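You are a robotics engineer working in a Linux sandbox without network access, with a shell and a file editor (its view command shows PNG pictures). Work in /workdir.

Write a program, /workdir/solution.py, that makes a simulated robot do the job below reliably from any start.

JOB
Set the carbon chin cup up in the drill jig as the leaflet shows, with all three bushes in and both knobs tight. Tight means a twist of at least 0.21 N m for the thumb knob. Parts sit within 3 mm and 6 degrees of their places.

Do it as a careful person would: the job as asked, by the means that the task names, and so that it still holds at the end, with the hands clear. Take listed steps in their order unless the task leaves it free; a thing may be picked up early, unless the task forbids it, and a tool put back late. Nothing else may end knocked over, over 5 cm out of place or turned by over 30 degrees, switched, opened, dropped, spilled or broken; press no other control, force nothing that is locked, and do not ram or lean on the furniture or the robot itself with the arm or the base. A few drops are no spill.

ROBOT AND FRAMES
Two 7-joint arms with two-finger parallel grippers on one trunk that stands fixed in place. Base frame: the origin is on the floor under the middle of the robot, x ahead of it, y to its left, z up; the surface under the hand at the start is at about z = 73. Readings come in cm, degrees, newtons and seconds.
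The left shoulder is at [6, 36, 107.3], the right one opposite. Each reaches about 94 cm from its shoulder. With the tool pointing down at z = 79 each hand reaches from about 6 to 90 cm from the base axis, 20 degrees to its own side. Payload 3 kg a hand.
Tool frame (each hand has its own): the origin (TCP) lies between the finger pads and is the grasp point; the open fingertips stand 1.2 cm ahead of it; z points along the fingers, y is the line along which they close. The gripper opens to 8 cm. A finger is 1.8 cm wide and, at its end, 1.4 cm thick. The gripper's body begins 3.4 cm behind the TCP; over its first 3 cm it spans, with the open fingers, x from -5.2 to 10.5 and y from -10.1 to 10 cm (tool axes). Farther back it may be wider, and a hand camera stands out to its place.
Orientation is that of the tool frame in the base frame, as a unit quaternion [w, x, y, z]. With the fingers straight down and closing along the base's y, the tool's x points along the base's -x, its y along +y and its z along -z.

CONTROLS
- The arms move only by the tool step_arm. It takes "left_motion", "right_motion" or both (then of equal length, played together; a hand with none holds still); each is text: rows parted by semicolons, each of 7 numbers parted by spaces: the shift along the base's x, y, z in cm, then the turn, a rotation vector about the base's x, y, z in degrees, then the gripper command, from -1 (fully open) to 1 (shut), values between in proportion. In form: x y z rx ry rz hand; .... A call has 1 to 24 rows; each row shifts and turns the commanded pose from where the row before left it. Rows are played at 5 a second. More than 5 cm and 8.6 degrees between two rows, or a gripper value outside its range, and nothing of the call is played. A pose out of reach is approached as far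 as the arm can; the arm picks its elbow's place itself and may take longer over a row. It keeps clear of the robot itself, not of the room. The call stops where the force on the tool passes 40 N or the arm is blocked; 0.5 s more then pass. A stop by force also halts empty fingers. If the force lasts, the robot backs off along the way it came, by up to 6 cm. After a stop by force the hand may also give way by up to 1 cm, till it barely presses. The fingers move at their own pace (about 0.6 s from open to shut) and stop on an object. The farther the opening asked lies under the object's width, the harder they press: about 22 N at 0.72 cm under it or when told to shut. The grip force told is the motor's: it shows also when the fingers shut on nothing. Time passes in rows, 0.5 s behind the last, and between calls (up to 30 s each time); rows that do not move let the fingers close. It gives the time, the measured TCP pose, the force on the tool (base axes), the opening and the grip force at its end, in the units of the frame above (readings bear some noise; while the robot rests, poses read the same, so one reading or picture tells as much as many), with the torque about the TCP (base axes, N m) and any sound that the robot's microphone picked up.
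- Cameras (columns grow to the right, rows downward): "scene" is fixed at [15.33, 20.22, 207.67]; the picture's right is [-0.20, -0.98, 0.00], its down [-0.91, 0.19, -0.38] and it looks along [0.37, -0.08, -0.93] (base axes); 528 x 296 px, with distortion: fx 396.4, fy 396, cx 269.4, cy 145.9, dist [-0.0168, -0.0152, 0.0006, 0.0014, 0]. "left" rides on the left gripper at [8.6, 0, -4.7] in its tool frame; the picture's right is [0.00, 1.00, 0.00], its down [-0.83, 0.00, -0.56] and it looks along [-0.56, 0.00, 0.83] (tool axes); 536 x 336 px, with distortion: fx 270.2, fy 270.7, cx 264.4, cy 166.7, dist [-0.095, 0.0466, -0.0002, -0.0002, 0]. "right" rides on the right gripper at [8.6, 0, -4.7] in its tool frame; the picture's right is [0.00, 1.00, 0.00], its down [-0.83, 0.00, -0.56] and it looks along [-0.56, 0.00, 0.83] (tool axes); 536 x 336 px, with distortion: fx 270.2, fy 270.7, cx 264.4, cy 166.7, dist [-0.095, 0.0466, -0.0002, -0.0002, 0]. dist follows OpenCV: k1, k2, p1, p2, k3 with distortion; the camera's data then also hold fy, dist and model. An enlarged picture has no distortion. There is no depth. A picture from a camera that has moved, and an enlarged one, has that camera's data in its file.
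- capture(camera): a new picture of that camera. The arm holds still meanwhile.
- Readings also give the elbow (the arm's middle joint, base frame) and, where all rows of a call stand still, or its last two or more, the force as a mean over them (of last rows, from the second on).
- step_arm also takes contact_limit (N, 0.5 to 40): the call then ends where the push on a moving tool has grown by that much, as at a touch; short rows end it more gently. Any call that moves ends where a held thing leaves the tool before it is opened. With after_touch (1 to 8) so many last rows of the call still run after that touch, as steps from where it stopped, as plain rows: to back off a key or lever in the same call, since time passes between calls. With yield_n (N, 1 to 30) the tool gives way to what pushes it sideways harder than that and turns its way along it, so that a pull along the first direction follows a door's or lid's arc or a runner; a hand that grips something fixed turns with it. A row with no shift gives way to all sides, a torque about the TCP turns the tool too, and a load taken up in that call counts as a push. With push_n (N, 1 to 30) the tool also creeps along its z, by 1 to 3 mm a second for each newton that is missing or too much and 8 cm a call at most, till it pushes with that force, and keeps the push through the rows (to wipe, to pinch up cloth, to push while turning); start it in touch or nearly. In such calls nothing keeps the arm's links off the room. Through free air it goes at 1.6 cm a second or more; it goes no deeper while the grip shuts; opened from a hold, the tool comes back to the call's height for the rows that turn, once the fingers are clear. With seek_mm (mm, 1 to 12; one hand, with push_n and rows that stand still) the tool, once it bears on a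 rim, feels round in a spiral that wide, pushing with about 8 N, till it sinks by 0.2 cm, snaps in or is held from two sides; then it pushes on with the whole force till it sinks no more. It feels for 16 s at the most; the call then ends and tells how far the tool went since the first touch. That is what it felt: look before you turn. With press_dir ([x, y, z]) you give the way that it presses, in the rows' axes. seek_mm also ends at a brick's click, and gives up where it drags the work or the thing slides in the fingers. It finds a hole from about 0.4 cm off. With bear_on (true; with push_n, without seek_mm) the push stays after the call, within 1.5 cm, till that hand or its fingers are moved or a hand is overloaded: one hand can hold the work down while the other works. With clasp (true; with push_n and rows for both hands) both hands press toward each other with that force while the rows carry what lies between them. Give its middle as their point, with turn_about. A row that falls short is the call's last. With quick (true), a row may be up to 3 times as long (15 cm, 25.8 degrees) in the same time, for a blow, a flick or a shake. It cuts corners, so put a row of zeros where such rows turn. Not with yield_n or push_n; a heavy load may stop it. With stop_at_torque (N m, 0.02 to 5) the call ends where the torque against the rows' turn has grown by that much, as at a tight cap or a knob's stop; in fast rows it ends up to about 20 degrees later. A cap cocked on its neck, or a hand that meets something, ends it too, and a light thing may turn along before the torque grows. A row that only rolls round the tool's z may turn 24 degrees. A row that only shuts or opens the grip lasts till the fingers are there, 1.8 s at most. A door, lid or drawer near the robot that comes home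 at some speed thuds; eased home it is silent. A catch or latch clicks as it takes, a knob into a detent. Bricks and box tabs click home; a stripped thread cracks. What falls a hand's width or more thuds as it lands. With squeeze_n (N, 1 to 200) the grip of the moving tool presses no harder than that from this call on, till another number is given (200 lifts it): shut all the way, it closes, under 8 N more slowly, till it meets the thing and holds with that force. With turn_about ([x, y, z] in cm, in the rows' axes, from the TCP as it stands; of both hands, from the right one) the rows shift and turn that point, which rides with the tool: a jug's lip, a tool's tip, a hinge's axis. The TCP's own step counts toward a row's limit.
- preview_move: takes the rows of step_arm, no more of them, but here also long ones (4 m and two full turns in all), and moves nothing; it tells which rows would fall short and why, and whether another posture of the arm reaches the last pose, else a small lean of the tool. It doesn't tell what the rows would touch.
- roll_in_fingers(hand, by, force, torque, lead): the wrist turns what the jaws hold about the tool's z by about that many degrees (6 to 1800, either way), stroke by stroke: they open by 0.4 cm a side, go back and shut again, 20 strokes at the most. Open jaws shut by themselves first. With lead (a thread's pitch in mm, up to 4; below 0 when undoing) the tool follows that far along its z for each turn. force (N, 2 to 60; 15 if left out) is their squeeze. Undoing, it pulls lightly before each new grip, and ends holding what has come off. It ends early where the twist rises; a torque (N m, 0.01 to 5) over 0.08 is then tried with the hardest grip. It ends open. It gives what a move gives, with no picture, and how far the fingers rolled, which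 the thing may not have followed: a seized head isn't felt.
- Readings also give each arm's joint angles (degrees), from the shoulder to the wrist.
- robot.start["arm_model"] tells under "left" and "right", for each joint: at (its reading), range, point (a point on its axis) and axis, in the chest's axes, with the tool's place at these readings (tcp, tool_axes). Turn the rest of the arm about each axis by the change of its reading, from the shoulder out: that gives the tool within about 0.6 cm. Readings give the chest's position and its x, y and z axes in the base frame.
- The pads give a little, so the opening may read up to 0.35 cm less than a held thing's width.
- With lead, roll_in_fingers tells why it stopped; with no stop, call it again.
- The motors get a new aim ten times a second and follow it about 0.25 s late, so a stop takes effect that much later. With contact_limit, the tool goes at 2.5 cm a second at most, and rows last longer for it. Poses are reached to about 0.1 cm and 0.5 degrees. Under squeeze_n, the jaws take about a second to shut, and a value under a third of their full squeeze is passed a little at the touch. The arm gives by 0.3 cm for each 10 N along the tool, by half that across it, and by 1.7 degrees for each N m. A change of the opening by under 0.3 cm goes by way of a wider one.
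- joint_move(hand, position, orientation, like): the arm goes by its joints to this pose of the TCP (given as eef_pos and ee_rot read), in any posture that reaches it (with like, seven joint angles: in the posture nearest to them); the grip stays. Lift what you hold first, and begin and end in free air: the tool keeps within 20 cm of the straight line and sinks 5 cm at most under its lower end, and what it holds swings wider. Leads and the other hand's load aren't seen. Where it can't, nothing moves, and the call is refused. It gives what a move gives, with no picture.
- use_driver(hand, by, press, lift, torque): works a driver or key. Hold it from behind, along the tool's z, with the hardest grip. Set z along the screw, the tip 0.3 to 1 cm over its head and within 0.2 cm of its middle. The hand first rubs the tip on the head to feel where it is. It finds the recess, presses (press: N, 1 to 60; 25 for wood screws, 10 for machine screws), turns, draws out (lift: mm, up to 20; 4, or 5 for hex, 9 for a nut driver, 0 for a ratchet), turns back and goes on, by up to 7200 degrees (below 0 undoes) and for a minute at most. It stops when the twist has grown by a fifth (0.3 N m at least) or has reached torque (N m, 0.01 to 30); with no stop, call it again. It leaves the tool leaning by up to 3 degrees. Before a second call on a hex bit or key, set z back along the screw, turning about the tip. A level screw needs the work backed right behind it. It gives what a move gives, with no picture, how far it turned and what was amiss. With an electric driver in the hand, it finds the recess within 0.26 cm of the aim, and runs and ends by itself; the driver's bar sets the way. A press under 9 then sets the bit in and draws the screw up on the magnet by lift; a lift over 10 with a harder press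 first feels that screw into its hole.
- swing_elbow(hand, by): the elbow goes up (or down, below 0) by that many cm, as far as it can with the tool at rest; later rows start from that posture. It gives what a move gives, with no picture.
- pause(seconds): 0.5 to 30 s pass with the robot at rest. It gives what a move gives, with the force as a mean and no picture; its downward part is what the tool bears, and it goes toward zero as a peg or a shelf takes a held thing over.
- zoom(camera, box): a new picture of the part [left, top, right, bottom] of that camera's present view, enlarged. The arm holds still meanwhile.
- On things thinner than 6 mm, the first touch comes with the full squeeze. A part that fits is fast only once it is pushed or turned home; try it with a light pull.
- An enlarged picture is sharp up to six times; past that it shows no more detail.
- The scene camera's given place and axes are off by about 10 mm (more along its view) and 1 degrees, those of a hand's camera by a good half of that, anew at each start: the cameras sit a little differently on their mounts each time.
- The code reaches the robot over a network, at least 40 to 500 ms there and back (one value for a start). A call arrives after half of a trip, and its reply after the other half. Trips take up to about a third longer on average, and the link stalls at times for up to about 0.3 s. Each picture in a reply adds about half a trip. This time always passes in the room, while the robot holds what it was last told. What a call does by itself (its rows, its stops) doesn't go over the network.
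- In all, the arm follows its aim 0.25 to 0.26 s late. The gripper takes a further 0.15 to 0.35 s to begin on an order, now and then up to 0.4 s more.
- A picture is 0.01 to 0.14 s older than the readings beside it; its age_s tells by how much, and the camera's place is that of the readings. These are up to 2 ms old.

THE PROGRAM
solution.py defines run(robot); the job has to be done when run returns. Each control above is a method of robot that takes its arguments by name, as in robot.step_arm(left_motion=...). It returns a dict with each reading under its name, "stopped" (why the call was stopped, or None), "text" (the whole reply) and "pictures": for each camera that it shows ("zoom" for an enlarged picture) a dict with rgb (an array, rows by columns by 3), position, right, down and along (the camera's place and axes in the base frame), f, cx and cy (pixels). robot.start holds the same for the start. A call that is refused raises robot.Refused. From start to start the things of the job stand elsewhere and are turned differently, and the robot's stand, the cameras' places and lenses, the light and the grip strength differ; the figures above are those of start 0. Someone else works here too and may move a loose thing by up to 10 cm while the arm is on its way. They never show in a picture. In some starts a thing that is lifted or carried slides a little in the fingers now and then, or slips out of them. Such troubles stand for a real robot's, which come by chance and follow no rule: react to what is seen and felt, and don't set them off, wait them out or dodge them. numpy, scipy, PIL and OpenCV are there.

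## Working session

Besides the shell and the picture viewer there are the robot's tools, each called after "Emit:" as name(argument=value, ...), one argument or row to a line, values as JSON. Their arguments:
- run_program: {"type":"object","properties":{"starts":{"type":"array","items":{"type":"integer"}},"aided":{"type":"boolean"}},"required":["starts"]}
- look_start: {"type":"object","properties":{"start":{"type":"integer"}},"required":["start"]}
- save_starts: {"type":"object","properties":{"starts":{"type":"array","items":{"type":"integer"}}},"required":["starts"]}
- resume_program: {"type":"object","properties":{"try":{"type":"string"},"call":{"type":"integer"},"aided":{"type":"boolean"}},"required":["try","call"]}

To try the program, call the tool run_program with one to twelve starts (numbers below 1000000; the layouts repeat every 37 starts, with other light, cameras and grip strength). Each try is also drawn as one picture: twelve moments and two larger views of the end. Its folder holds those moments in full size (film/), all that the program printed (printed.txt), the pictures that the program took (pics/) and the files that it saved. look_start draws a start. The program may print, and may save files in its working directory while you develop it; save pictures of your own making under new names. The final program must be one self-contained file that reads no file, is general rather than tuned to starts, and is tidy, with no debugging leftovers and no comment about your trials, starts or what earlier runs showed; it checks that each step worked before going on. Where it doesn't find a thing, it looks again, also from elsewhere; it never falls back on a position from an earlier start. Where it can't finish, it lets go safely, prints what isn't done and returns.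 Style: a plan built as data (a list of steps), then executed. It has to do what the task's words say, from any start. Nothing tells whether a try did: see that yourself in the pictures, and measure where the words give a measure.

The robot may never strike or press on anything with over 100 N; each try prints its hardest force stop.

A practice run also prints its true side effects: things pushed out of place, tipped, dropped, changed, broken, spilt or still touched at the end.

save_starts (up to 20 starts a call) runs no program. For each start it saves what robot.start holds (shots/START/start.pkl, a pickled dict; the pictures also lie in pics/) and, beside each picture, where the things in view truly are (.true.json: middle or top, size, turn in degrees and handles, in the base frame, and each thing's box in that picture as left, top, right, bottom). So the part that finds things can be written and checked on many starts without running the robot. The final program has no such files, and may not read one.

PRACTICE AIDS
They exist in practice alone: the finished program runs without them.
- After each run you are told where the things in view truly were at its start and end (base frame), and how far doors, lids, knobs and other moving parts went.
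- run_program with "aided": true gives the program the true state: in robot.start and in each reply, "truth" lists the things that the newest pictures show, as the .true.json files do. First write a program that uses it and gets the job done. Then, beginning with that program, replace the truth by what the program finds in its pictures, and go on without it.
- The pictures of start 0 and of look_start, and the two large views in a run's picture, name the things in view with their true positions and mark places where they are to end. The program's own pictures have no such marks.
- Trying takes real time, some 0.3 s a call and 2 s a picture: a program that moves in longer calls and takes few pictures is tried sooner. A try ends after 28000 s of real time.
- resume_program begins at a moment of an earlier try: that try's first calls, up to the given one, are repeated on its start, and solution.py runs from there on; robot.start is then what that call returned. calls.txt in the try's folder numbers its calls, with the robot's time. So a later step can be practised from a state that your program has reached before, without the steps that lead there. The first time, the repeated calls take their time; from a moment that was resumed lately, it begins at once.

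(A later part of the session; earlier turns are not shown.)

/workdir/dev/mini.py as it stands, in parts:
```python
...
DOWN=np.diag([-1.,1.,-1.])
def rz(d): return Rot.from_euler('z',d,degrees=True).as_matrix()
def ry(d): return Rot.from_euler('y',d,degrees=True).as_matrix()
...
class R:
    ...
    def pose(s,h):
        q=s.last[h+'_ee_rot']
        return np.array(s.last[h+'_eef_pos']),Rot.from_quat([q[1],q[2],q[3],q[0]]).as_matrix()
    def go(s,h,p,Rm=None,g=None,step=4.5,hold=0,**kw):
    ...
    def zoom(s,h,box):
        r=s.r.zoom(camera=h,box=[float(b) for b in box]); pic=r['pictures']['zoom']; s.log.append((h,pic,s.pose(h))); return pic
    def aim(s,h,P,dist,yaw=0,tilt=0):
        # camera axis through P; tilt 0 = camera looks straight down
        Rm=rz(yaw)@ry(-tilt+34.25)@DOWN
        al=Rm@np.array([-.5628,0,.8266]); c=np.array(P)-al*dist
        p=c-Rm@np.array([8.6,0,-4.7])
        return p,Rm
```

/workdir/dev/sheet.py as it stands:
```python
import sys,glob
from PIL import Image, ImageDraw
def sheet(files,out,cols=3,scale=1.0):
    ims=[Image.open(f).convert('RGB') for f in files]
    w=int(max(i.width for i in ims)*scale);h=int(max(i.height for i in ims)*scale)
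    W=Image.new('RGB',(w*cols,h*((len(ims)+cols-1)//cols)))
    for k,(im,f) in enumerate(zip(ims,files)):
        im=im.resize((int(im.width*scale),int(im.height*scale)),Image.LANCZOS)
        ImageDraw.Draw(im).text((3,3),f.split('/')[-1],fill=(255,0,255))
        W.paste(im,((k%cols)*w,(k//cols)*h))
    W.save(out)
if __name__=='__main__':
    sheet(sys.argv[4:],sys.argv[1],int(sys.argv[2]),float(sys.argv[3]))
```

```bash
cd /workdir; cat >> dev/mini.py <<'E'
    def st(s,h,tag=''):
        L=s.last; print(f"  {tag} t={L['t']} p={L[h+'_eef_pos']} F={L.get(h+'_mean force',L[h+'_contact_force'])} M={L[h+'_moment']} w={L[h+'_gripper_width']} gf={L[h+'_grasp_force']} stop={L['stopped']}", [l for l in L['text'].split('\n') if not l.startswith(('left_','right_','t:','chest','left joints','right joints'))])
    def fine(s,h,p,Rm,n=4):
        s.go(h,p,Rm,hold=1)
        for k in range(n):
            p0,R0=s.pose(h); e=np.array(p)-p0; rv=Rot.from_matrix(Rm@R0.T).as_rotvec(degrees=True)
            if np.linalg.norm(e[:2])<0.05 and np.linalg.norm(rv)<0.3: break
            s.last=s.r.step_arm(**{h+'_motion':' '.join('%.4f'%v for v in [*(e*.7),*(rv*.7),s.grip[h]])})
        print('  fine',k,(np.array(p)-s.pose(h)[0]).round(2))
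    def truth(s,name,near):
        r=s.r.capture(camera='scene'); T=r['truth']
        r2=[t for t in T if name in t['name']]
        if not r2:
            for c in('left','right'):
                r2+=[t for t in s.r.capture(camera=c)['truth'] if name in t['name']]
        if not r2: return None
        t=min(r2,key=lambda t:np.linalg.norm(np.array(t['centre'])-near)); print('  TRUTH',t); return t
    def look(s,h,P,half):
        p,Rm=s.pose(h); c=p+Rm@np.array([8.55,0,-4.7]); d=np.array(P)-c
        al=Rm@np.array([-.5628,0,.8266]); dn=Rm@np.array([-.8266,0,-.5628]); rt=Rm[:,1]
        u=264.4+270*(d@rt)/(d@al); v=166.7+270*(d@dn)/(d@al); w=max(45,half/(d@al)*270)
        u=np.clip(u,w,536-w); v=np.clip(v,w*.627,336-w*.627)
        return s.zoom(h,[u-w,v-w*.627,u+w,v+w*.627])
def G(w): return float(np.clip(1-w/4,-1,1))
E
cat > dev/e4.py <<'E'
def run(robot):
    m=R(robot)
    T={}
    for t in robot.start['truth']: T.setdefault(t['name'],[]).append(t)
    B=np.array(T['drill jig base'][0]['centre'])
    L=rz(-90)@DOWN
    def watch(P):
        p,Rm=m.aim('right',[B[0],B[1],79],36,55,62); m.go('right',p,Rm,hold=1)
    watch(B)
    def pick(h,name,P,Rm,w,sq=200):
        print('PICK',name)
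        m.go(h,[P[0],P[1],92],Rm,g=G(w)); m.fine(h,[P[0],P[1],P[2]+3.5],Rm)
        m.go(h,P,Rm,contact_limit=8,step=1.0); m.st(h,'down')
        m.go(h,m.pose(h)[0],Rm,g=1,hold=5,squeeze_n=sq); m.st(h,'shut')
        p,_=m.pose(h); m.go(h,p+[0,0,2],Rm,hold=3); m.st(h,'lift'); m.look(h,m.pose(h)[0],5)
        m.truth(name,p)
        m.go(h,[p[0],p[1],92],Rm); return p
    def place(h,name,P,Rm,gap,w,lim=8):
        print('PLACE',name,P)
        m.go(h,[P[0],P[1],92],Rm); m.fine(h,[P[0],P[1],P[2]+gap],Rm); m.st(h,'hover'); m.look(h,m.pose(h)[0],5); m.look('right',np.array(P)+[0,0,gap-1],8); m.truth(name,P)
        n=int((gap+.3)/.4)+1
        for k in range(n):
            m.last=robot.step_arm(**{h+'_motion':'0 0 -0.2 0 0 0 1;0 0 -0.2 0 0 0 1;0 0 0 0 0 0 1;0 0 0 0 0 0 1'},contact_limit=lim); m.st(h,'in')
            if m.last['stopped']: break
        m.truth(name,P)
        m.go(h,m.pose(h)[0],Rm,g=G(w),hold=4); m.st(h,'open'); m.truth(name,P); m.look('right',P,8)
        m.go(h,[P[0],P[1],92],Rm); m.truth(name,P)
    for t,s in zip(T['dowel pin'],(1,-1)):
        c=t['centre']; p=pick('left','pin',[c[0],c[1],77.9],L,3)
        place('left','pin',[B[0],B[1]+6.4*s,78.3 if s>0 else 79.2],L,1.9 if s>0 else 1.0,2.4)
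    pickle.dump(m.log,open('log.pkl','wb'))
E
cat dev/mini.py dev/e4.py > solution.py
```

```text
(no output)
```

Emit:
run_program(
  starts=[0],
  aided=true,
)

```text
start 0: the program ran to its end; ended at 60 s after 63 calls; force stops 0; side effects: none; picture: runs/006_start0/film.png
truly, at the start (base frame, cm): dowel pin middle [75.8, 17.2, 75.8], turned -167.0 degrees; dowel pin middle [71.0, 11.4, 75.8], turned -171.0 degrees; green form middle [68.9, 44.3, 76.1], turned 126.0 degrees; carbon chin cup middle [51.7, 45.1, 75.5], turned -131.0 degrees; drill template middle [80.1, -12.1, 74.4], turned 159.0 degrees; red drill bush middle [63.8, -5.0, 75.2], turned 138.0 degrees; yellow drill bush middle [55.4, -16.2, 75.2], turned 137.0 degrees; red drill bush middle [47.4, 19.2, 75.2], turned -70.0 degrees; thumb knob middle [46.5, -27.1, 74.2], turned -81.0 degrees; thumb knob middle [45.5, -6.8, 75.1], turned 50.0 degrees; drill jig base middle [59.3, 12.0, 78.7], turned -90.0 degrees; drill jig kit board middle [60.8, 12.0, 74.2], turned -90.0 degrees; drill jig leaflet middle [91.1, 18.5, 86.3], turned -93.0 degrees
truly, at the end (base frame, cm): dowel pin middle [59.3, 18.4, 76.5], turned -167.0 degrees; dowel pin middle [59.3, 5.6, 76.5], turned -170.0 degrees; green form middle [68.9, 44.3, 76.1], turned 126.0 degrees; carbon chin cup middle [51.7, 45.1, 75.5], turned -131.0 degrees; drill template middle [80.1, -12.1, 74.4], turned 159.0 degrees; red drill bush middle [63.8, -5.0, 75.2], turned 138.0 degrees; red drill bush middle [47.4, 19.2, 75.2], turned -70.0 degrees; thumb knob middle [45.5, -6.8, 75.1], turned 50.0 degrees; drill jig base middle [59.3, 12.0, 78.7], turned -90.0 degrees; drill jig kit board middle [60.8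, 12.0, 74.2], turned -90.0 degrees; drill jig leaflet middle [91.1, 18.5, 86.3], turned -93.0 degrees
top_z': [74.7, 78.3]}
  open t=30.3 p=[59.32, 18.4, 78.66] F=[-0.01, -0.11, -0.19] M=[0.02, 0.01, -0.01] w=2.41 gf=0.1 stop=None []
  TRUTH {'name': 'dowel pin', 'centre': [59.3, 18.4, 76.5], 'size': [1.2, 1.2, 3.6], 'yaw': -167.0, 'tilt': 0, 'foot_top_z': [74.7, 78.3]}
  TRUTH {'name': 'dowel pin', 'centre': [59.3, 18.4, 76.5], 'size': [1.2, 1.2, 3.6], 'yaw': -167.0, 'tilt': 0, 'foot_top_z': [74.7, 78.3]}
PICK pin
  fine 3 [ 0.06 -0.03  0.14]
  down t=41.1 p=[70.85, 11.21, 77.88] F=[0.0, 0.1, 0.3] M=[0.0, 0.01, -0.01] w=3.03 gf=0.1 stop=None []
  shut t=42.8 p=[70.88, 11.26, 77.89] F=[0.09, -0.06, -0.16] M=[-0.03, -0.04, -0.02] w=1.14 gf=22.5 stop=None []
  lift t=44.2 p=[70.92, 11.36, 80.0] F=[-0.25, 0.13, -0.24] M=[0.01, -0.02, 0.01] w=1.14 gf=22.0 stop=None []
  TRUTH {'name': 'dowel pin', 'centre': [71.0, 11.6, 77.9], 'size': [1.2, 1.2, 3.6], 'yaw': -171.0, 'tilt': 2, 'foot_top_z': [76.1, 79.8]}
PLACE pin [np.float64(59.3), np.float64(5.6), 79.2]
  fine 3 [0.02 0.08 0.02]
  hover t=51.0 p=[59.28, 5.52, 80.18] F=[0.6, -1.4, -0.2] M=[-0.01, 0.0, 0.0] w=1.14 gf=22.5 stop=None []
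  TRUTH {'name': 'dowel pin', 'centre': [59.3, 5.8, 78.0], 'size': [1.2, 1.2, 3.6], 'yaw': -171.0, 'tilt': 1, 'foot_top_z': [76.2, 79.8]}
  in t=52.6 p=[59.28, 5.51, 79.84] F=[-0.72, -1.76, 1.88] M=[-0.03, 0.02, 0.0] w=1.14 gf=22.4 stop=None []
  in t=53.9 p=[59.27, 5.55, 79.31] F=[0.0, -0.53, -0.14] M=[-0.02, -0.02, -0.01] w=1.14 gf=21.9 stop=None []
  in t=55.3 p=[59.3, 5.53, 78.96] F=[0.04, -0.24, -0.21] M=[0.03, 0.0, 0.0] w=1.14 gf=21.7 stop=None []
  in t=56.5 p=[59.33, 5.5, 78.95] F=[-2.8, 0.21, 7.62] M=[-0.04, 0.0, -0.02] w=1.14 gf=22.4 stop=stopped in row 4 (left hand): the force on the tool changed by as much as was asked; the commanded pose now lies on the row's line, as far along as the tool got ["stopped in row 4 (left hand): the force on the tool changed by as much as was asked; the commanded pose now lies on the row's line, as far along as the tool got"]
  TRUTH {'name': 'dowel pin', 'centre': [59.3, 5.7, 76.8], 'size': [1.2, 1.2, 3.6], 'yaw': -171.0, 'tilt': 2, 'foot_top_z': [74.9, 78.6]}
  open t=58.2 p=[59.32, 5.5, 78.98] F=[-0.17, 0.14, 0.88] M=[-0.01, -0.03, 0.0] w=2.43 gf=0.1 stop=None []
  TRUTH {'name': 'dowel pin', 'centre': [59.3, 5.6, 76.5], 'size': [1.2, 1.2, 3.6], 'yaw': -170.0, 'tilt': 0, 'foot_top_z': [74.7, 78.3]}
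  TRUTH {'name': 'dowel pin', 'centre': [59.3, 5.6, 76.5], 'size': [1.2, 1.2, 3.6], 'yaw': -170.0, 'tilt': 0, 'foot_top_z': [74.7, 78.3]}
```

```bash
cd /workdir; d=$(ls -d runs/*start0 | tail -1); cut -c1-330 $d/printed.txt; python3 dev/sheet.py pics/a.png 4 0.75 $d/pics/*zoom.png
```

```text
PICK pin
  fine 3 [ 0.    0.03 -0.07]
  down t=11.5 p=[75.7, 17.22, 77.96] F=[0.4, -0.7, 0.2] M=[-0.01, -0.02, 0.0] w=3.03 gf=0.0 stop=None []
  shut t=13.3 p=[75.7, 17.18, 77.98] F=[0.09, 0.27, 0.03] M=[0.04, 0.0, 0.01] w=1.11 gf=22.1 stop=None []
  lift t=14.6 p=[75.82, 17.07, 79.9] F=[-0.15, 0.4, 0.05] M=[-0.02, 0.01, 0.0] w=1.11 gf=22.2 stop=None []
  TRUTH {'name': 'dowel pin', 'centre': [75.9, 17.1, 77.7], 'size': [1.2, 1.2, 3.6], 'yaw': -167.0, 'tilt': 2, 'foot_top_z': [75.9, 79.6]}
PLACE pin [np.float64(59.3), np.float64(18.4), 78.3]
  fine 3 [-0.09  0.01  0.02]
  hover t=23.2 p=[59.39, 18.39, 80.18] F=[-0.2, -0.3, 0.3] M=[0.03, -0.01, 0.0] w=1.11 gf=22.0 stop=None []
  TRUTH {'name': 'dowel pin', 'centre': [59.4, 18.4, 78.0], 'size': [1.2, 1.2, 3.6], 'yaw': -167.0, 'tilt': 1, 'foot_top_z': [76.2, 79.8]}
  in t=24.8 p=[59.36, 18.41, 79.87] F=[-1.32, 0.38, 1.79] M=[0.0, 0.01, 0.02] w=1.11 gf=21.9 stop=None []
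  in t=26.1 p=[59.34, 18.43, 79.36] F=[-1.47, 0.05, -0.24] M=[-0.02, 0.11, -0.03] w=1.11 gf=22.0 stop=None []
  in t=27.5 p=[59.3, 18.38, 79.04] F=[-0.56, 1.3, 0.02] M=[-0.02, 0.01, 0.0] w=1.11 gf=21.6 stop=None []
  in t=28.7 p=[59.32, 18.4, 78.66] F=[-0.2, 0.6, -0.7] M=[-0.03, -0.01, 0.02] w=1.11 gf=22.1 stop=stopped in row 3 (left hand): the force on the tool changed by as much as was asked; the commanded pose now lies on the row's line, as far along as the tool got ["stopped in row 3 (left hand): the force on the tool changed by as muc
  TRUTH {'name': 'dowel pin', 'centre': [59.3, 18.4, 76.5], 'size': [1.2, 1.2, 3.6], 'yaw': -167.0, 'tilt': 0, 'foot_top_z': [74.7, 78.3]}
  open t=30.3 p=[59.32, 18.4, 78.66] F=[-0.01, -0.11, -0.19] M=[0.02, 0.01, -0.01] w=2.41 gf=0.1 stop=None []
  TRUTH {'name': 'dowel pin', 'centre': [59.3, 18.4, 76.5], 'size': [1.2, 1.2, 3.6], 'yaw': -167.0, 'tilt': 0, 'foot_top_z': [74.7, 78.3]}
  TRUTH {'name': 'dowel pin', 'centre': [59.3, 18.4, 76.5], 'size': [1.2, 1.2, 3.6], 'yaw': -167.0, 'tilt': 0, 'foot_top_z': [74.7, 78.3]}
PICK pin
  fine 3 [ 0.06 -0.03  0.14]
  down t=41.1 p=[70.85, 11.21, 77.88] F=[0.0, 0.1, 0.3] M=[0.0, 0.01, -0.01] w=3.03 gf=0.1 stop=None []
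  shut t=42.8 p=[70.88, 11.26, 77.89] F=[0.09, -0.06, -0.16] M=[-0.03, -0.04, -0.02] w=1.14 gf=22.5 stop=None []
  lift t=44.2 p=[70.92, 11.36, 80.0] F=[-0.25, 0.13, -0.24] M=[0.01, -0.02, 0.01] w=1.14 gf=22.0 stop=None []
  TRUTH {'name': 'dowel pin', 'centre': [71.0, 11.6, 77.9], 'size': [1.2, 1.2, 3.6], 'yaw': -171.0, 'tilt': 2, 'foot_top_z': [76.1, 79.8]}
PLACE pin [np.float64(59.3), np.float64(5.6), 79.2]
  fine 3 [0.02 0.08 0.02]
  hover t=51.0 p=[59.28, 5.52, 80.18] F=[0.6, -1.4, -0.2] M=[-0.01, 0.0, 0.0] w=1.14 gf=22.5 stop=None []
  TRUTH {'name': 'dowel pin', 'centre': [59.3, 5.8, 78.0], 'size': [1.2, 1.2, 3.6], 'yaw': -171.0, 'tilt': 1, 'foot_top_z': [76.2, 79.8]}
  in t=52.6 p=[59.28, 5.51, 79.84] F=[-0.72, -1.76, 1.88] M=[-0.03, 0.02, 0.0] w=1.14 gf=22.4 stop=None []
  in t=53.9 p=[59.27, 5.55, 79.31] F=[0.0, -0.53, -0.14] M=[-0.02, -0.02, -0.01] w=1.14 gf=21.9 stop=None []
  in t=55.3 p=[59.3, 5.53, 78.96] F=[0.04, -0.24, -0.21] M=[0.03, 0.0, 0.0] w=1.14 gf=21.7 stop=None []
  in t=56.5 p=[59.33, 5.5, 78.95] F=[-2.8, 0.21, 7.62] M=[-0.04, 0.0, -0.02] w=1.14 gf=22.4 stop=stopped in row 4 (left hand): the force on the tool changed by as much as was asked; the commanded pose now lies on the row's line, as far along as the tool got ["stopped in row 4 (left hand): the force on the tool changed by as much
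  TRUTH {'name': 'dowel pin', 'centre': [59.3, 5.7, 76.8], 'size': [1.2, 1.2, 3.6], 'yaw': -171.0, 'tilt': 2, 'foot_top_z': [74.9, 78.6]}
  open t=58.2 p=[59.32, 5.5, 78.98] F=[-0.17, 0.14, 0.88] M=[-0.01, -0.03, 0.0] w=2.43 gf=0.1 stop=None []
  TRUTH {'name': 'dowel pin', 'centre': [59.3, 5.6, 76.5], 'size': [1.2, 1.2, 3.6], 'yaw': -170.0, 'tilt': 0, 'foot_top_z': [74.7, 78.3]}
  TRUTH {'name': 'dowel pin', 'centre': [59.3, 5.6, 76.5], 'size': [1.2, 1.2, 3.6], 'yaw': -170.0, 'tilt': 0, 'foot_top_z': [74.7, 78.3]}
```

View /workdir/pics/a.png

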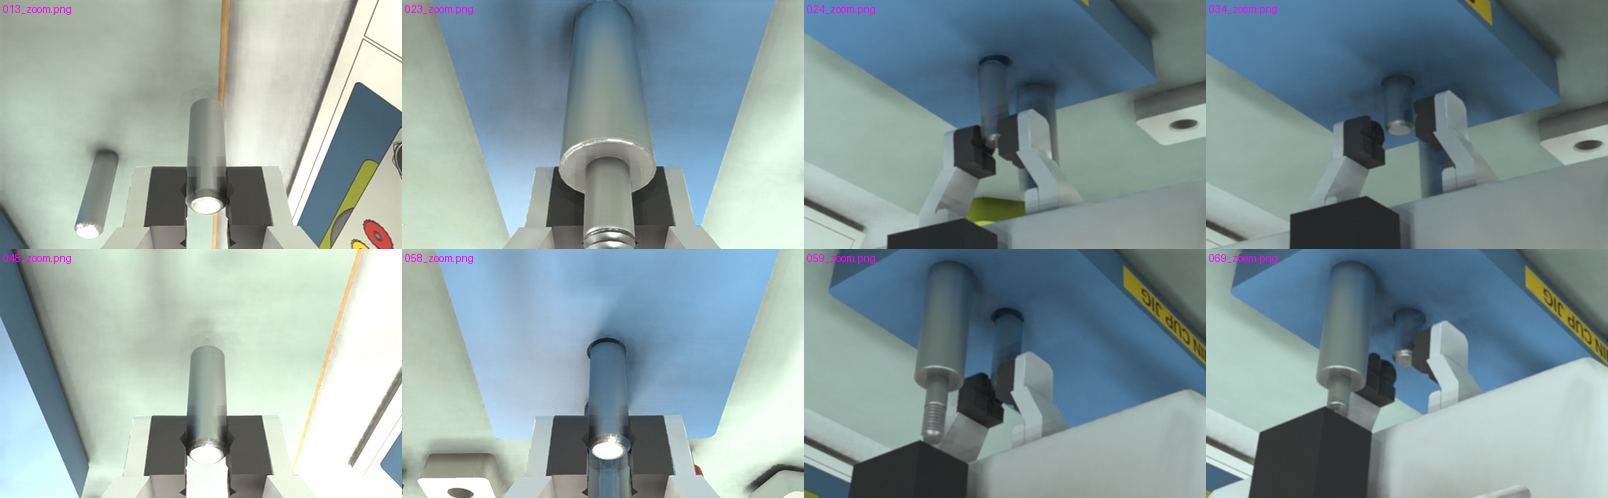

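```bash
cd /workdir; cat > dev/e5.py <<'E'
import sys
def run(robot):
    sys.stdout=open('log.txt','w',buffering=1)
    m=R(robot)
    B=np.array([59.3,12,78.7])
    def watch(h):
        p,Rm=m.aim(h,[B[0],B[1],79],36,55 if h=='right' else -55,62); m.go(h,p,Rm,hold=1)
    O={'left':'right','right':'left'}
    def pick(h,name,P,Rm,w,sq=200):
        print('PICK',name)
        m.go(h,[P[0],P[1],92],Rm,g=G(w)); m.fine(h,[P[0],P[1],P[2]+4.5],Rm);m.look(h,P,9)
        m.go(h,P,Rm,contact_limit=8,step=1.0); m.st(h,'down')
        m.go(h,m.pose(h)[0],Rm,g=1,hold=5,squeeze_n=sq); m.st(h,'shut')
        p,_=m.pose(h); m.go(h,p+[0,0,2],Rm,hold=3); m.st(h,'lift'); m.zoom(h,[0,0,536,336])
        t=m.truth(name,p); off=Rm.T@(np.array(t['centre'])-m.pose(h)[0])
        m.go(h,[p[0],p[1],92],Rm); return off
    def place(h,name,C,off,Rm,gap,w,lim=8,rel=True):
        P=np.array(C)-Rm@off
        print('PLACE',name,P)
        m.go(h,[P[0],P[1],92],Rm,hold=1); m.look(O[h],m.pose(h)[0],13 if w>4 else 4); m.fine(h,[P[0],P[1],P[2]+gap],Rm); m.st(h,'hover'); m.zoom(h,[0,0,536,336]); m.look(O[h],np.array(P)+[0,0,gap-1],13); m.truth(name,P)
        n=int((gap+.6)/.4)+1
        for k in range(n):
            m.last=robot.step_arm(**{h+'_motion':'0 0 -0.2 0 0 0 1;0 0 -0.2 0 0 0 1;0 0 0 0 0 0 1;0 0 0 0 0 0 1'},contact_limit=lim); m.st(h,'in')
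            if m.last['stopped']: break
        m.truth(name,P)
        if not rel: return
        m.go(h,m.pose(h)[0],Rm,g=G(w),hold=4); m.st(h,'open'); m.look(O[h],P,13)
        m.go(h,[P[0],P[1],92],Rm); m.truth(name,P)
    TL=ry(12)@DOWN
    off=pick('left','form',[68.9,44.3,76.0],rz(-54)@TL,7.5)
    place('left','form',[59.3,12,78.15],off,rz(-90)@TL,2.8,7.5)
    off=pick('left','cup',[51.7,45.1,75.5],rz(-131)@TL,7.5)
    place('left','cup',[59.3,12,79.1],off,rz(-90)@TL,3,7.5)
    watch('left')
    off=pick('right','template',[80.1,-12.1,74.9],rz(-21)@DOWN,6)
    place('right','template',[59.3,12,81.7],off,rz(90)@DOWN,2.8,6)
    off=pick('right','yellow',[55.4,-16.2,76.4],rz(90)@DOWN,4)
    place('right','yellow',[59.3,12,82.6],off,rz(90)@DOWN,1.6,3.5)
    off=pick('right','knob',[45.5,-6.8,76.0],rz(90)@DOWN,5)
    place('right','knob',[59.3,2,84.2],off,rz(90)@DOWN,1.0,5,4,False)
    for k in range(2):
        m.last=robot.roll_in_fingers(hand='right',by=720,lead=1.25,torque=0.3); m.st('right','roll'); m.truth('knob',[59.3,2,84]); m.look('left',[59.3,2,83],6)
    pickle.dump(m.log,open('log.pkl','wb'))
E
sed -i "s/stop={L\['stopped'\]}\"/stop={str(L['stopped'])[:20]}\"/; s/if not l.startswith((/if not l.startswith(('stopped in row',/" dev/mini.py; sed -i "s/print('  TRUTH',t)/print('  TRUTH',t['centre'],t['yaw'],t['tilt'],t['foot_top_z'])/" dev/mini.py
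cat dev/mini.py dev/e5.py > solution.py
```

```text
(no output)
```

Emit:
resume_program(
  try="006_start0",
  call=63,
  aided=true,
)

```text
start 0: the program ran to its end; ended at 322 s after 177 calls; force stops 0; side effects: none; picture: runs/007_start0/film.png
truly, at the start (base frame, cm): dowel pin middle [75.8, 17.2, 75.8], turned -167.0 degrees; dowel pin middle [71.0, 11.4, 75.8], turned -171.0 degrees; green form middle [68.9, 44.3, 76.1], turned 126.0 degrees; carbon chin cup middle [51.7, 45.1, 75.5], turned -131.0 degrees; drill template middle [80.1, -12.1, 74.4], turned 159.0 degrees; red drill bush middle [63.8, -5.0, 75.2], turned 138.0 degrees; yellow drill bush middle [55.4, -16.2, 75.2], turned 137.0 degrees; red drill bush middle [47.4, 19.2, 75.2], turned -70.0 degrees; thumb knob middle [46.5, -27.1, 74.2], turned -81.0 degrees; thumb knob middle [45.5, -6.8, 75.1], turned 50.0 degrees; drill jig base middle [59.3, 12.0, 78.7], turned -90.0 degrees; drill jig kit board middle [60.8, 12.0, 74.2], turned -90.0 degrees; drill jig leaflet middle [91.1, 18.5, 86.3], turned -93.0 degrees
truly, at the end (base frame, cm): dowel pin middle [59.3, 18.4, 76.5], turned -166.0 degrees; dowel pin middle [59.3, 5.6, 76.5], turned -171.0 degrees; green form middle [59.3, 12.0, 78.2], turned 90.0 degrees; carbon chin cup middle [59.2, 12.0, 79.2], turned -90.0 degrees; drill template middle [59.3, 12.0, 81.6], turned -90.0 degrees; red drill bush middle [63.8, -5.0, 75.2], turned 138.0 degrees; yellow drill bush middle [59.3, 12.0, 82.2], turned 134.0 degrees; red drill bush middle [47.4, 19.2, 75.2], turned -70.0 degrees; thumb knob middle [46.5, -27.1, 74.2], turned -81.0 degrees; thumb knob middle [59.3, 2.2, 83.5], turned 53.0 degrees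; drill jig base middle [59.3, 12.0, 78.7], turned -90.0 degrees; drill jig kit board middle [60.8, 12.0, 74.2], turned -90.0 degrees; drill jig leaflet middle [91.1, 18.5, 86.3], turned -93.0 degrees
```

```bash
cd /workdir; d=$(ls -d runs/*start0 | tail -1); cut -c1-400 $d/log.txt | sed 's/stop=None \[\]//'; python3 dev/sheet.py pics/a.png 5 0.6 $d/pics/*zoom.png
```

```text
PICK form
  fine 3 [-0.03  0.01  0.04]
  down t=68.0 p=[68.98, 44.27, 75.96] F=[-0.3, 0.2, -0.6] M=[-0.02, 0.03, -0.03] w=7.51 gf=0.0 
  shut t=69.7 p=[68.98, 44.3, 76.05] F=[0.04, -0.15, 0.08] M=[0.04, 0.04, -0.02] w=5.38 gf=21.9 
  lift t=71.1 p=[68.93, 44.38, 78.03] F=[-0.07, -0.08, -1.62] M=[0.01, -0.02, 0.01] w=5.38 gf=22.0 
  TRUTH [68.9, 44.5, 78.1] 127.0 0 [75.9, 80.3]
PLACE form [59.25373628 11.8852844  78.08      ]
  fine 3 [-0.03 -0.02  0.  ]
  hover t=79.5 p=[59.28, 11.91, 80.88] F=[-0.5, -1.1, -2.0] M=[0.0, 0.05, -0.03] w=5.38 gf=21.8 
  TRUTH [59.3, 12.0, 81.0] 90.0 0 [78.8, 83.2]
  in t=81.1 p=[59.26, 11.92, 80.49] F=[-0.19, -0.05, -2.61] M=[0.02, -0.01, 0.01] w=5.38 gf=22.4 
  in t=82.5 p=[59.18, 11.87, 80.18] F=[0.04, 0.17, -2.45] M=[0.01, -0.03, 0.03] w=5.38 gf=21.6 
  in t=83.8 p=[59.21, 11.9, 79.77] F=[-0.01, 0.17, -2.37] M=[0.0, 0.01, 0.04] w=5.38 gf=22.4 
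  in t=85.2 p=[59.2, 11.93, 79.28] F=[-0.24, 0.0, -2.16] M=[-0.02, -0.03, -0.02] w=5.38 gf=22.3 
  in t=86.5 p=[59.21, 11.87, 78.88] F=[0.32, 0.11, -2.21] M=[0.0, 0.01, -0.03] w=5.38 gf=22.1 
  in t=87.9 p=[59.32, 11.86, 78.49] F=[0.13, -0.1, -2.19] M=[0.01, -0.03, 0.02] w=5.38 gf=22.0 
  in t=89.2 p=[59.29, 11.9, 78.16] F=[0.5, 0.13, -1.07] M=[-0.03, -0.06, -0.06] w=5.38 gf=21.6 
  in t=90.4 p=[59.29, 11.89, 78.15] F=[0.7, 0.4, -2.3] M=[-0.01, -0.01, -0.06] w=5.38 gf=21.9 stop=stopped in row 3 (le []
  TRUTH [59.3, 12.0, 78.3] 91.0 0 [76.1, 80.4]
  open t=92.0 p=[59.3, 11.89, 78.07] F=[0.25, -0.06, -0.27] M=[-0.04, -0.01, 0.05] w=7.46 gf=0.2 
  TRUTH [59.3, 12.0, 78.2] 91.0 0 [76.1, 80.4]
PICK cup
  fine 3 [-0.02  0.05 -0.04]
  down t=104.0 p=[51.73, 45.03, 75.43] F=[0.1, -1.1, 0.6] M=[0.0, -0.03, -0.02] w=7.46 gf=0.2 
  shut t=105.8 p=[51.74, 45.07, 75.43] F=[-0.03, -0.18, 0.08] M=[-0.02, 0.02, -0.01] w=4.97 gf=21.7 
  lift t=107.2 p=[51.74, 45.1, 77.35] F=[-0.34, 0.18, 0.1] M=[0.01, -0.01, 0.0] w=4.97 gf=22.0 
  TRUTH [51.7, 45.1, 77.4] -131.0 0 [75.9, 79.0]
PLACE cup [59.33018838 12.02624236 79.05      ]
  fine 3 [ 0.04  0.03 -0.03]
  hover t=115.6 p=[59.29, 12.0, 82.08] F=[-0.6, -0.3, -1.2] M=[-0.03, -0.01, 0.01] w=4.97 gf=22.3 
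  TRUTH [59.3, 12.0, 82.2] -90.0 0 [80.6, 83.7]
  in t=117.2 p=[59.21, 12.01, 81.74] F=[0.04, -0.1, -0.08] M=[0.03, -0.02, 0.01] w=4.97 gf=22.1 
  in t=118.6 p=[59.28, 12.13, 81.27] F=[-0.08, -0.11, -0.13] M=[-0.01, 0.02, 0.02] w=4.97 gf=21.9 
  in t=119.9 p=[59.3, 12.06, 80.88] F=[-0.07, 0.12, -0.22] M=[0.02, 0.0, -0.01] w=4.97 gf=21.9 
  in t=121.3 p=[59.31, 12.07, 80.47] F=[0.37, 0.52, 0.03] M=[0.0, 0.0, 0.0] w=4.97 gf=21.7 
  in t=122.6 p=[59.3, 12.07, 80.11] F=[-0.27, 0.34, -0.33] M=[-0.01, 0.0, 0.02] w=4.97 gf=21.9 
  in t=124.0 p=[59.31, 12.06, 79.72] F=[0.01, -0.19, -0.05] M=[0.02, 0.01, 0.04] w=4.97 gf=21.8 
  in t=125.3 p=[59.26, 11.99, 79.31] F=[-0.36, 0.0, -0.08] M=[-0.01, 0.01, -0.02] w=4.97 gf=22.0 
  in t=126.7 p=[59.28, 11.98, 79.13] F=[0.97, 0.07, 4.36] M=[0.03, 0.07, -0.04] w=4.97 gf=22.1 
  in t=127.8 p=[59.33, 11.93, 79.13] F=[0.2, 0.3, 1.1] M=[-0.03, -0.02, -0.01] w=4.97 gf=22.2 stop=stopped in row 2 (le []
  TRUTH [59.3, 11.9, 79.2] -90.0 0 [77.7, 80.7]
  open t=129.4 p=[59.25, 12.06, 79.14] F=[-0.19, 0.22, 0.03] M=[-0.04, 0.01, 0.02] w=7.47 gf=0.0 
  TRUTH [59.2, 12.0, 79.2] -90.0 0 [77.7, 80.7]
PICK template
  fine 3 [0.06 0.03 0.06]
  down t=142.2 p=[80.01, -12.18, 74.9] F=[0.3, -0.6, 0.2] M=[-0.02, 0.01, 0.01] w=5.98 gf=0.0 
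  shut t=144.0 p=[80.02, -12.16, 74.91] F=[0.03, 0.08, 0.04] M=[-0.05, 0.11, 0.0] w=3.8 gf=22.1 
  lift t=145.4 p=[80.07, -12.23, 76.87] F=[0.03, -0.02, -2.24] M=[-0.01, 0.0, -0.01] w=3.8 gf=22.2 
  TRUTH [80.1, -12.3, 76.3] 159.0 3 [75.0, 77.6]
PLACE template [59.24540041 11.94690683 82.27      ]
  fine 3 [ 0.1   0.09 -0.03]
  hover t=154.8 p=[59.15, 11.86, 85.1] F=[-0.4, 0.1, -3.2] M=[-0.02, 0.01, 0.0] w=3.77 gf=21.1 
  TRUTH [59.2, 11.9, 84.6] -90.0 1 [83.7, 85.4]
  in t=156.4 p=[59.19, 11.88, 84.75] F=[0.37, 0.15, -2.74] M=[0.02, 0.0, 0.02] w=3.77 gf=21.8 
  in t=157.7 p=[59.23, 11.99, 84.34] F=[0.13, -0.38, -2.43] M=[-0.01, -0.01, -0.03] w=3.77 gf=21.5 
  in t=159.1 p=[59.25, 11.95, 84.01] F=[0.84, 0.44, -2.81] M=[0.01, 0.02, 0.07] w=3.77 gf=21.4 
  in t=160.4 p=[59.24, 11.92, 83.8] F=[3.38, 2.44, -1.44] M=[0.05, -0.03, 0.03] w=3.77 gf=22.0 
  in t=161.8 p=[59.25, 11.91, 83.28] F=[1.22, 1.9, -0.78] M=[0.19, -0.01, -0.02] w=3.77 gf=21.9 
  in t=163.1 p=[59.28, 11.94, 82.8] F=[1.21, 1.24, -3.07] M=[0.01, 0.01, 0.0] w=3.77 gf=21.9 
  in t=164.5 p=[59.27, 11.95, 82.35] F=[1.39, 0.17, -2.63] M=[-0.01, -0.01, 0.0] w=3.77 gf=22.4 
  in t=165.8 p=[59.27, 11.98, 82.12] F=[0.26, -0.1, -0.64] M=[0.14, -0.06, 0.08] w=3.77 gf=22.2 
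  in t=167.1 p=[59.27, 11.94, 82.11] F=[0.0, 0.9, -1.8] M=[-0.1, -0.01, 0.03] w=3.77 gf=22.2 stop=stopped in row 3 (ri []
  TRUTH [59.3, 12.0, 81.6] -90.0 0 [81.0, 82.2]
  open t=168.7 p=[59.27, 11.94, 82.11] F=[0.18, -0.12, -0.04] M=[0.01, 0.0, 0.02] w=5.98 gf=0.1 
  TRUTH [59.3, 12.0, 81.6] -90.0 0 [81.0, 82.2]
PICK yellow
  fine 3 [-0.02 -0.02  0.09]
STOP stopped in row 5 (right hand): the force on the tool changed by as much as was asked; the commanded pose now lies on the row's line, as far along as the tool got
  down t=179.0 p=[55.4, -16.24, 76.64] F=[0.7, -0.4, 0.9] M=[0.01, 0.04, -0.02] w=3.98 gf=0.0 stop=stopped in row 5 (ri []
  shut t=180.7 p=[55.4, -16.23, 76.64] F=[0.13, -0.04, 0.16] M=[0.02, 0.0, 0.01] w=1.86 gf=21.5 
  lift t=182.1 p=[55.47, -16.19, 78.59] F=[-0.09, 0.11, -0.32] M=[-0.03, 0.05, 0.02] w=1.86 gf=22.2 
  TRUTH [55.5, -16.1, 77.2] 138.0 1 [76.0, 78.5]
PLACE yellow [59.27 11.91 83.99]
  fine 3 [-0.05  0.07  0.01]
  hover t=189.9 p=[59.32, 11.84, 85.58] F=[-0.3, 1.1, -0.9] M=[-0.04, -0.02, 0.02] w=1.86 gf=21.9 
  TRUTH [59.3, 11.9, 84.2] 138.0 0 [82.9, 85.5]
  in t=191.5 p=[59.21, 11.87, 85.22] F=[0.02, -0.17, -0.27] M=[0.0, -0.01, 0.02] w=1.86 gf=22.4 
  in t=192.9 p=[59.26, 11.82, 84.82] F=[-0.14, 0.37, -0.24] M=[0.0, 0.0, 0.02] w=1.86 gf=21.9 
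  in t=194.2 p=[59.25, 11.83, 84.62] F=[0.62, 1.33, 2.86] M=[0.05, 0.02, -0.02] w=1.86 gf=21.7 
  in t=195.6 p=[59.27, 11.76, 84.01] F=[0.03, 0.16, 0.8] M=[-0.02, -0.01, 0.01] w=1.86 gf=21.6 
  in t=196.9 p=[59.28, 11.88, 83.64] F=[-0.01, 0.27, 1.38] M=[0.0, -0.01, 0.02] w=1.86 gf=21.8 
  in t=198.3 p=[59.32, 11.91, 83.57] F=[0.36, 1.9, 6.21] M=[0.01, 0.0, 0.02] w=1.85 gf=21.6 
  TRUTH [59.3, 12.0, 82.2] 134.0 0 [81.0, 83.5]
  open t=200.3 p=[59.23, 11.83, 83.41] F=[0.5, -0.4, 4.38] M=[-0.02, 0.04, 0.04] w=3.43 gf=0.1 
  TRUTH [59.3, 12.0, 82.2] 134.0 0 [81.0, 83.5]
PICK knob
  fine 3 [0.04 0.   0.08]
STOP stopped in row 5 (right hand): the force on the tool changed by as much as was asked; the commanded pose now lies on the row's line, as far along as the tool got
  down t=210.2 p=[45.47, -6.75, 76.63] F=[-0.8, -0.9, -0.6] M=[-0.01, 0.0, 0.02] w=4.95 gf=0.2 stop=stopped in row 5 (ri []
  shut t=212.0 p=[45.52, -6.87, 76.63] F=[0.25, -0.05, -0.04] M=[0.01, 0.0, 0.01] w=3.1 gf=22.4 
  lift t=213.3 p=[45.55, -6.96, 78.7] F=[-0.04, -0.29, -0.3] M=[0.0, 0.02, 0.02] w=3.1 gf=21.8 
  TRUTH [45.5, -6.9, 77.2] 50.0 0 [76.1, 78.3]
PLACE knob [59.35  1.94 85.7 ]
  fine 3 [-0.04 -0.05  0.04]
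  hover t=220.5 p=[59.39, 1.99, 86.66] F=[0.8, 0.2, -0.6] M=[-0.01, 0.03, 0.0] w=3.1 gf=22.0 
  TRUTH [59.4, 2.0, 85.2] 50.0 1 [84.0, 86.3]
  in t=222.1 p=[59.38, 2.01, 86.32] F=[0.27, -0.02, -0.39] M=[-0.01, -0.02, 0.01] w=3.1 gf=22.0 
  in t=223.5 p=[59.29, 2.03, 86.0] F=[0.39, 0.52, 0.69] M=[0.03, -0.01, 0.02] w=3.1 gf=21.5 
  in t=224.7 p=[59.31, 2.12, 85.55] F=[0.0, 0.1, 0.2] M=[0.01, -0.03, 0.01] w=3.1 gf=22.2 stop=stopped in row 3 (ri []
  TRUTH [59.3, 2.2, 84.0] 53.0 0 [82.9, 85.1]
  roll t=268.4 p=[59.29, 2.18, 85.27] F=[-0.22, -0.06, 0.01] M=[0.0, 0.02, -0.05] w=4.84 gf=0.2 stop=None ['fingers rolled: 720.0', 'strokes: 5']
  TRUTH [59.3, 2.2, 83.8] 53.0 0 [82.7, 84.9]
  roll t=322.1 p=[59.28, 2.23, 84.96] F=[-0.02, 0.0, 0.03] M=[0.0, 0.0, 0.01] w=4.84 gf=0.0 stop=None ['fingers rolled: 720.0', 'strokes: 5']
  TRUTH [59.3, 2.2, 83.5] 53.0 0 [82.4, 84.6]
```

View /workdir/pics/a.png

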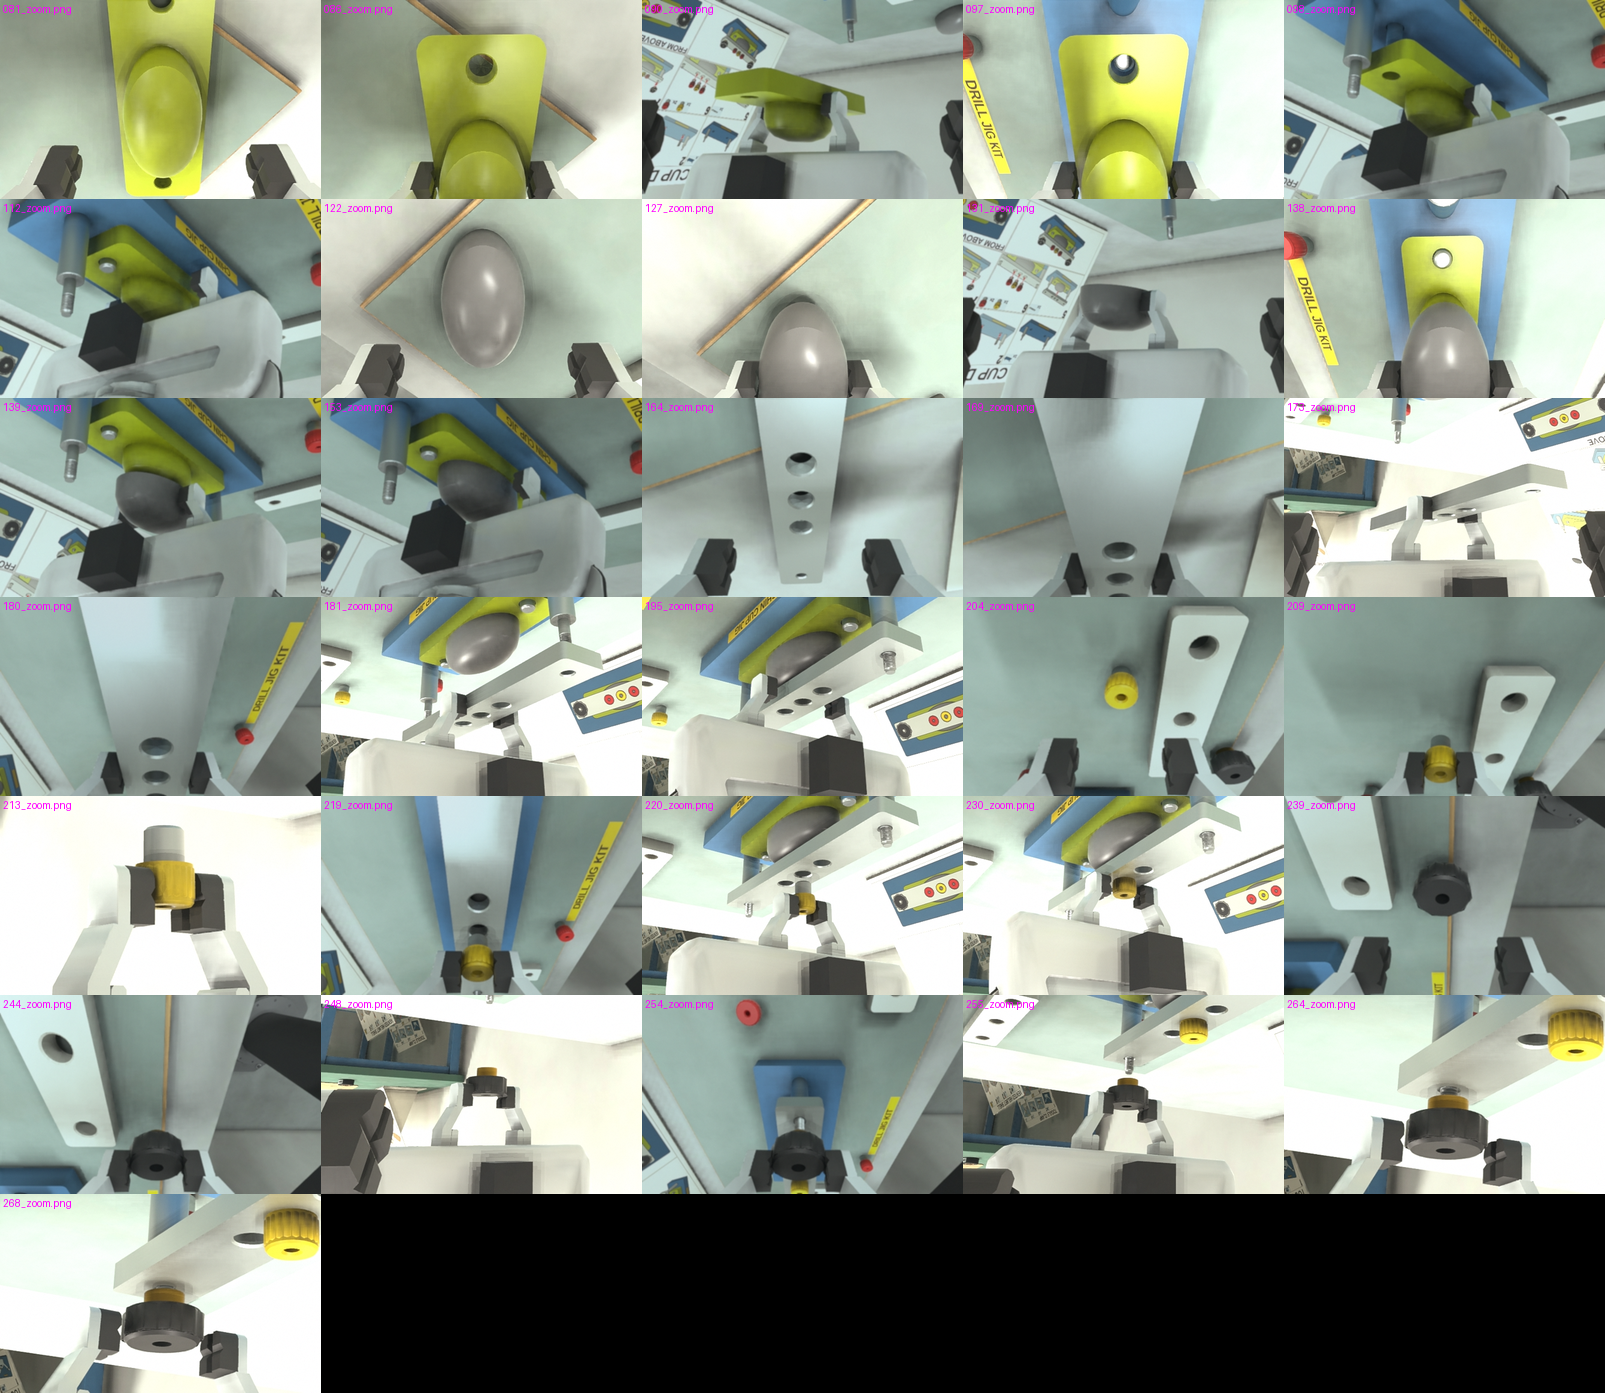

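```bash
cd /workdir; cat > dev/e6.py <<'E'
import sys
SH={'left':np.array([6,36,107.3]),'right':np.array([6,-36,107.3])}
def run(robot):
    sys.stdout=open('log.txt','w',buffering=1)
    m=R(robot); t0=time.time()
    T={}
    def note(r):
        for t in r.get('truth') or []:
            if not any(np.linalg.norm(np.array(t['centre'])-u['centre'])<1 for u in T.get(t['name'],[])): T.setdefault(t['name'],[]).append(t)
    note(robot.start)
    B=np.array(T['drill jig base'][0]['centre']); data=[]
    yaw={'left':0.,'right':0.}; lean={'left':0.,'right':0.}
    def both(goals):
        rows={}
        n=1
        for h,(p,y,l) in goals.items():
            n=max(n,np.linalg.norm(np.array(p)-m.pose(h)[0])/4.6,np.hypot(y-yaw[h],l-lean[h])/8.0)
        n=int(np.ceil(n))
        for h,(p,y,l) in goals.items():
            p0,R0=m.pose(h); rr=[]; Rp=rz(yaw[h])@ry(-lean[h])@DOWN
            for k in range(1,n+1):
                Rn=rz(yaw[h]+(y-yaw[h])*k/n)@ry(-(lean[h]+(l-lean[h])*k/n))@DOWN
                rr.append(' '.join('%.4f'%v for v in [*((np.array(p)-p0)/n),*Rot.from_matrix(Rn@Rp.T).as_rotvec(degrees=True),-1])); Rp=Rn
            rows[h]=rr+['0 0 0 0 0 0 -1']; yaw[h]=y; lean[h]=l
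        for i in range(0,n+1,24):
            m.last=robot.step_arm(**{h+'_motion':';'.join(r[i:i+24]) for h,r in rows.items()})
            if m.last['stopped']: print('STOP',m.last['stopped'])
        for h,(p,y,l) in goals.items():
            e=np.linalg.norm(m.pose(h)[0]-p); a=Rot.from_matrix(m.pose(h)[1]@(rz(y)@ry(-l)@DOWN).T).magnitude()*57.3
            print(h,np.round(p,1),round(y),round(l),'err %.1f %.1f'%(e,a),m.last[h+'_joint angles'])
            if a>1.5:
                m.go(h,m.pose(h)[0],rz(y)@ry(-l)@DOWN)
    def shot(tag,h,P=None,half=None):
        if P is None:
            r=robot.zoom(camera=h,box=[0,0,536,336]); note(r); pic=r['pictures']['zoom']
        else: pic=m.look(h,P,half)
        data.append(dict(tag=tag,hand=h,pic=pic,P=P,p=m.last[h+'_eef_pos'],q=m.last[h+'_ee_rot']))
    def aim(h,P,dist,y,tilt):
        p,Rm=m.aim(h,P,dist,y,tilt); return p,y,tilt-34.25
    park={'left':([45,45,100],0,0),'right':([45,-45,100],0,0)}
    both({'left':([55,20,112],0,-10),'right':park['right']}); shot('find','left')
    for h,o in(('left','right'),('right','left')):
        d=B-SH[h]; az=np.degrees(np.arctan2(d[1],d[0])); s=1 if h=='right' else -1
        if h=='right': both({'left':park['left']})
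        for da,tilt,dist in((-50,34,30),(-25,58,32),(20,25,30),(50,58,32),(75,34,30)):
            both({h:aim(h,B,dist,az+s*da,tilt)}); shot('cal',h,B,15)
    for k in range(5):
        yl=B[1]+[2,15,28,41,54][k]; yr=B[1]-[54,41,28,15,2][k]
        both({'left':([B[0],yl-8.6,97],-90,0),'right':([B[0],yr+8.6,97],90,0)}) if k else (both({'right':([B[0],yr+8.6,97],90,0)}),both({'left':([B[0],yl-8.6,97],-90,0)}))
        shot('survey','left'); shot('survey','right')
    for k in range(3):
        both({'left':([B[0]-13,B[1]+[45,28,10][k],101],0,0),'right':([B[0]-13,B[1]-[10,28,45][k],101],0,0)}); shot('front','left'); shot('front','right')
    both(park)
    things=[t for n,ts in T.items() for t in ts if 'jig' not in n]
    for h in('left','right'):
        mine=[t for t in things if (t['centre'][1]>4)==(h=='left')]
        mine.sort(key=lambda t:t['centre'][1]*(1 if h=='left' else -1)*-1)
        for i,t in enumerate(mine):
            P=np.array(t['centre']); d=P-SH[h]; az=np.degrees(np.arctan2(d[1],d[0])); big=t['size'][0]
            half=max(4,big/2+2.5)
            for da in((-35,35) if i%2 else(35,-35)):
                both({h:aim(h,P,22 if big<12 else 26,az+da,36)}); shot('close:'+t['name'],h,P,half*(1.25 if big>12 else 1))
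        both({h:park[h]})
    pickle.dump(dict(data=data,truth=T,start={k:v for k,v in robot.start.items()}),open('data.pkl','wb'))
    print('real',time.time()-t0,'cpu',time.process_time())
E
cat dev/mini.py dev/e6.py > solution.py; df -h . | tail -1
```

```text
/dev/vda        252G  1.5G   80G   2% /
```

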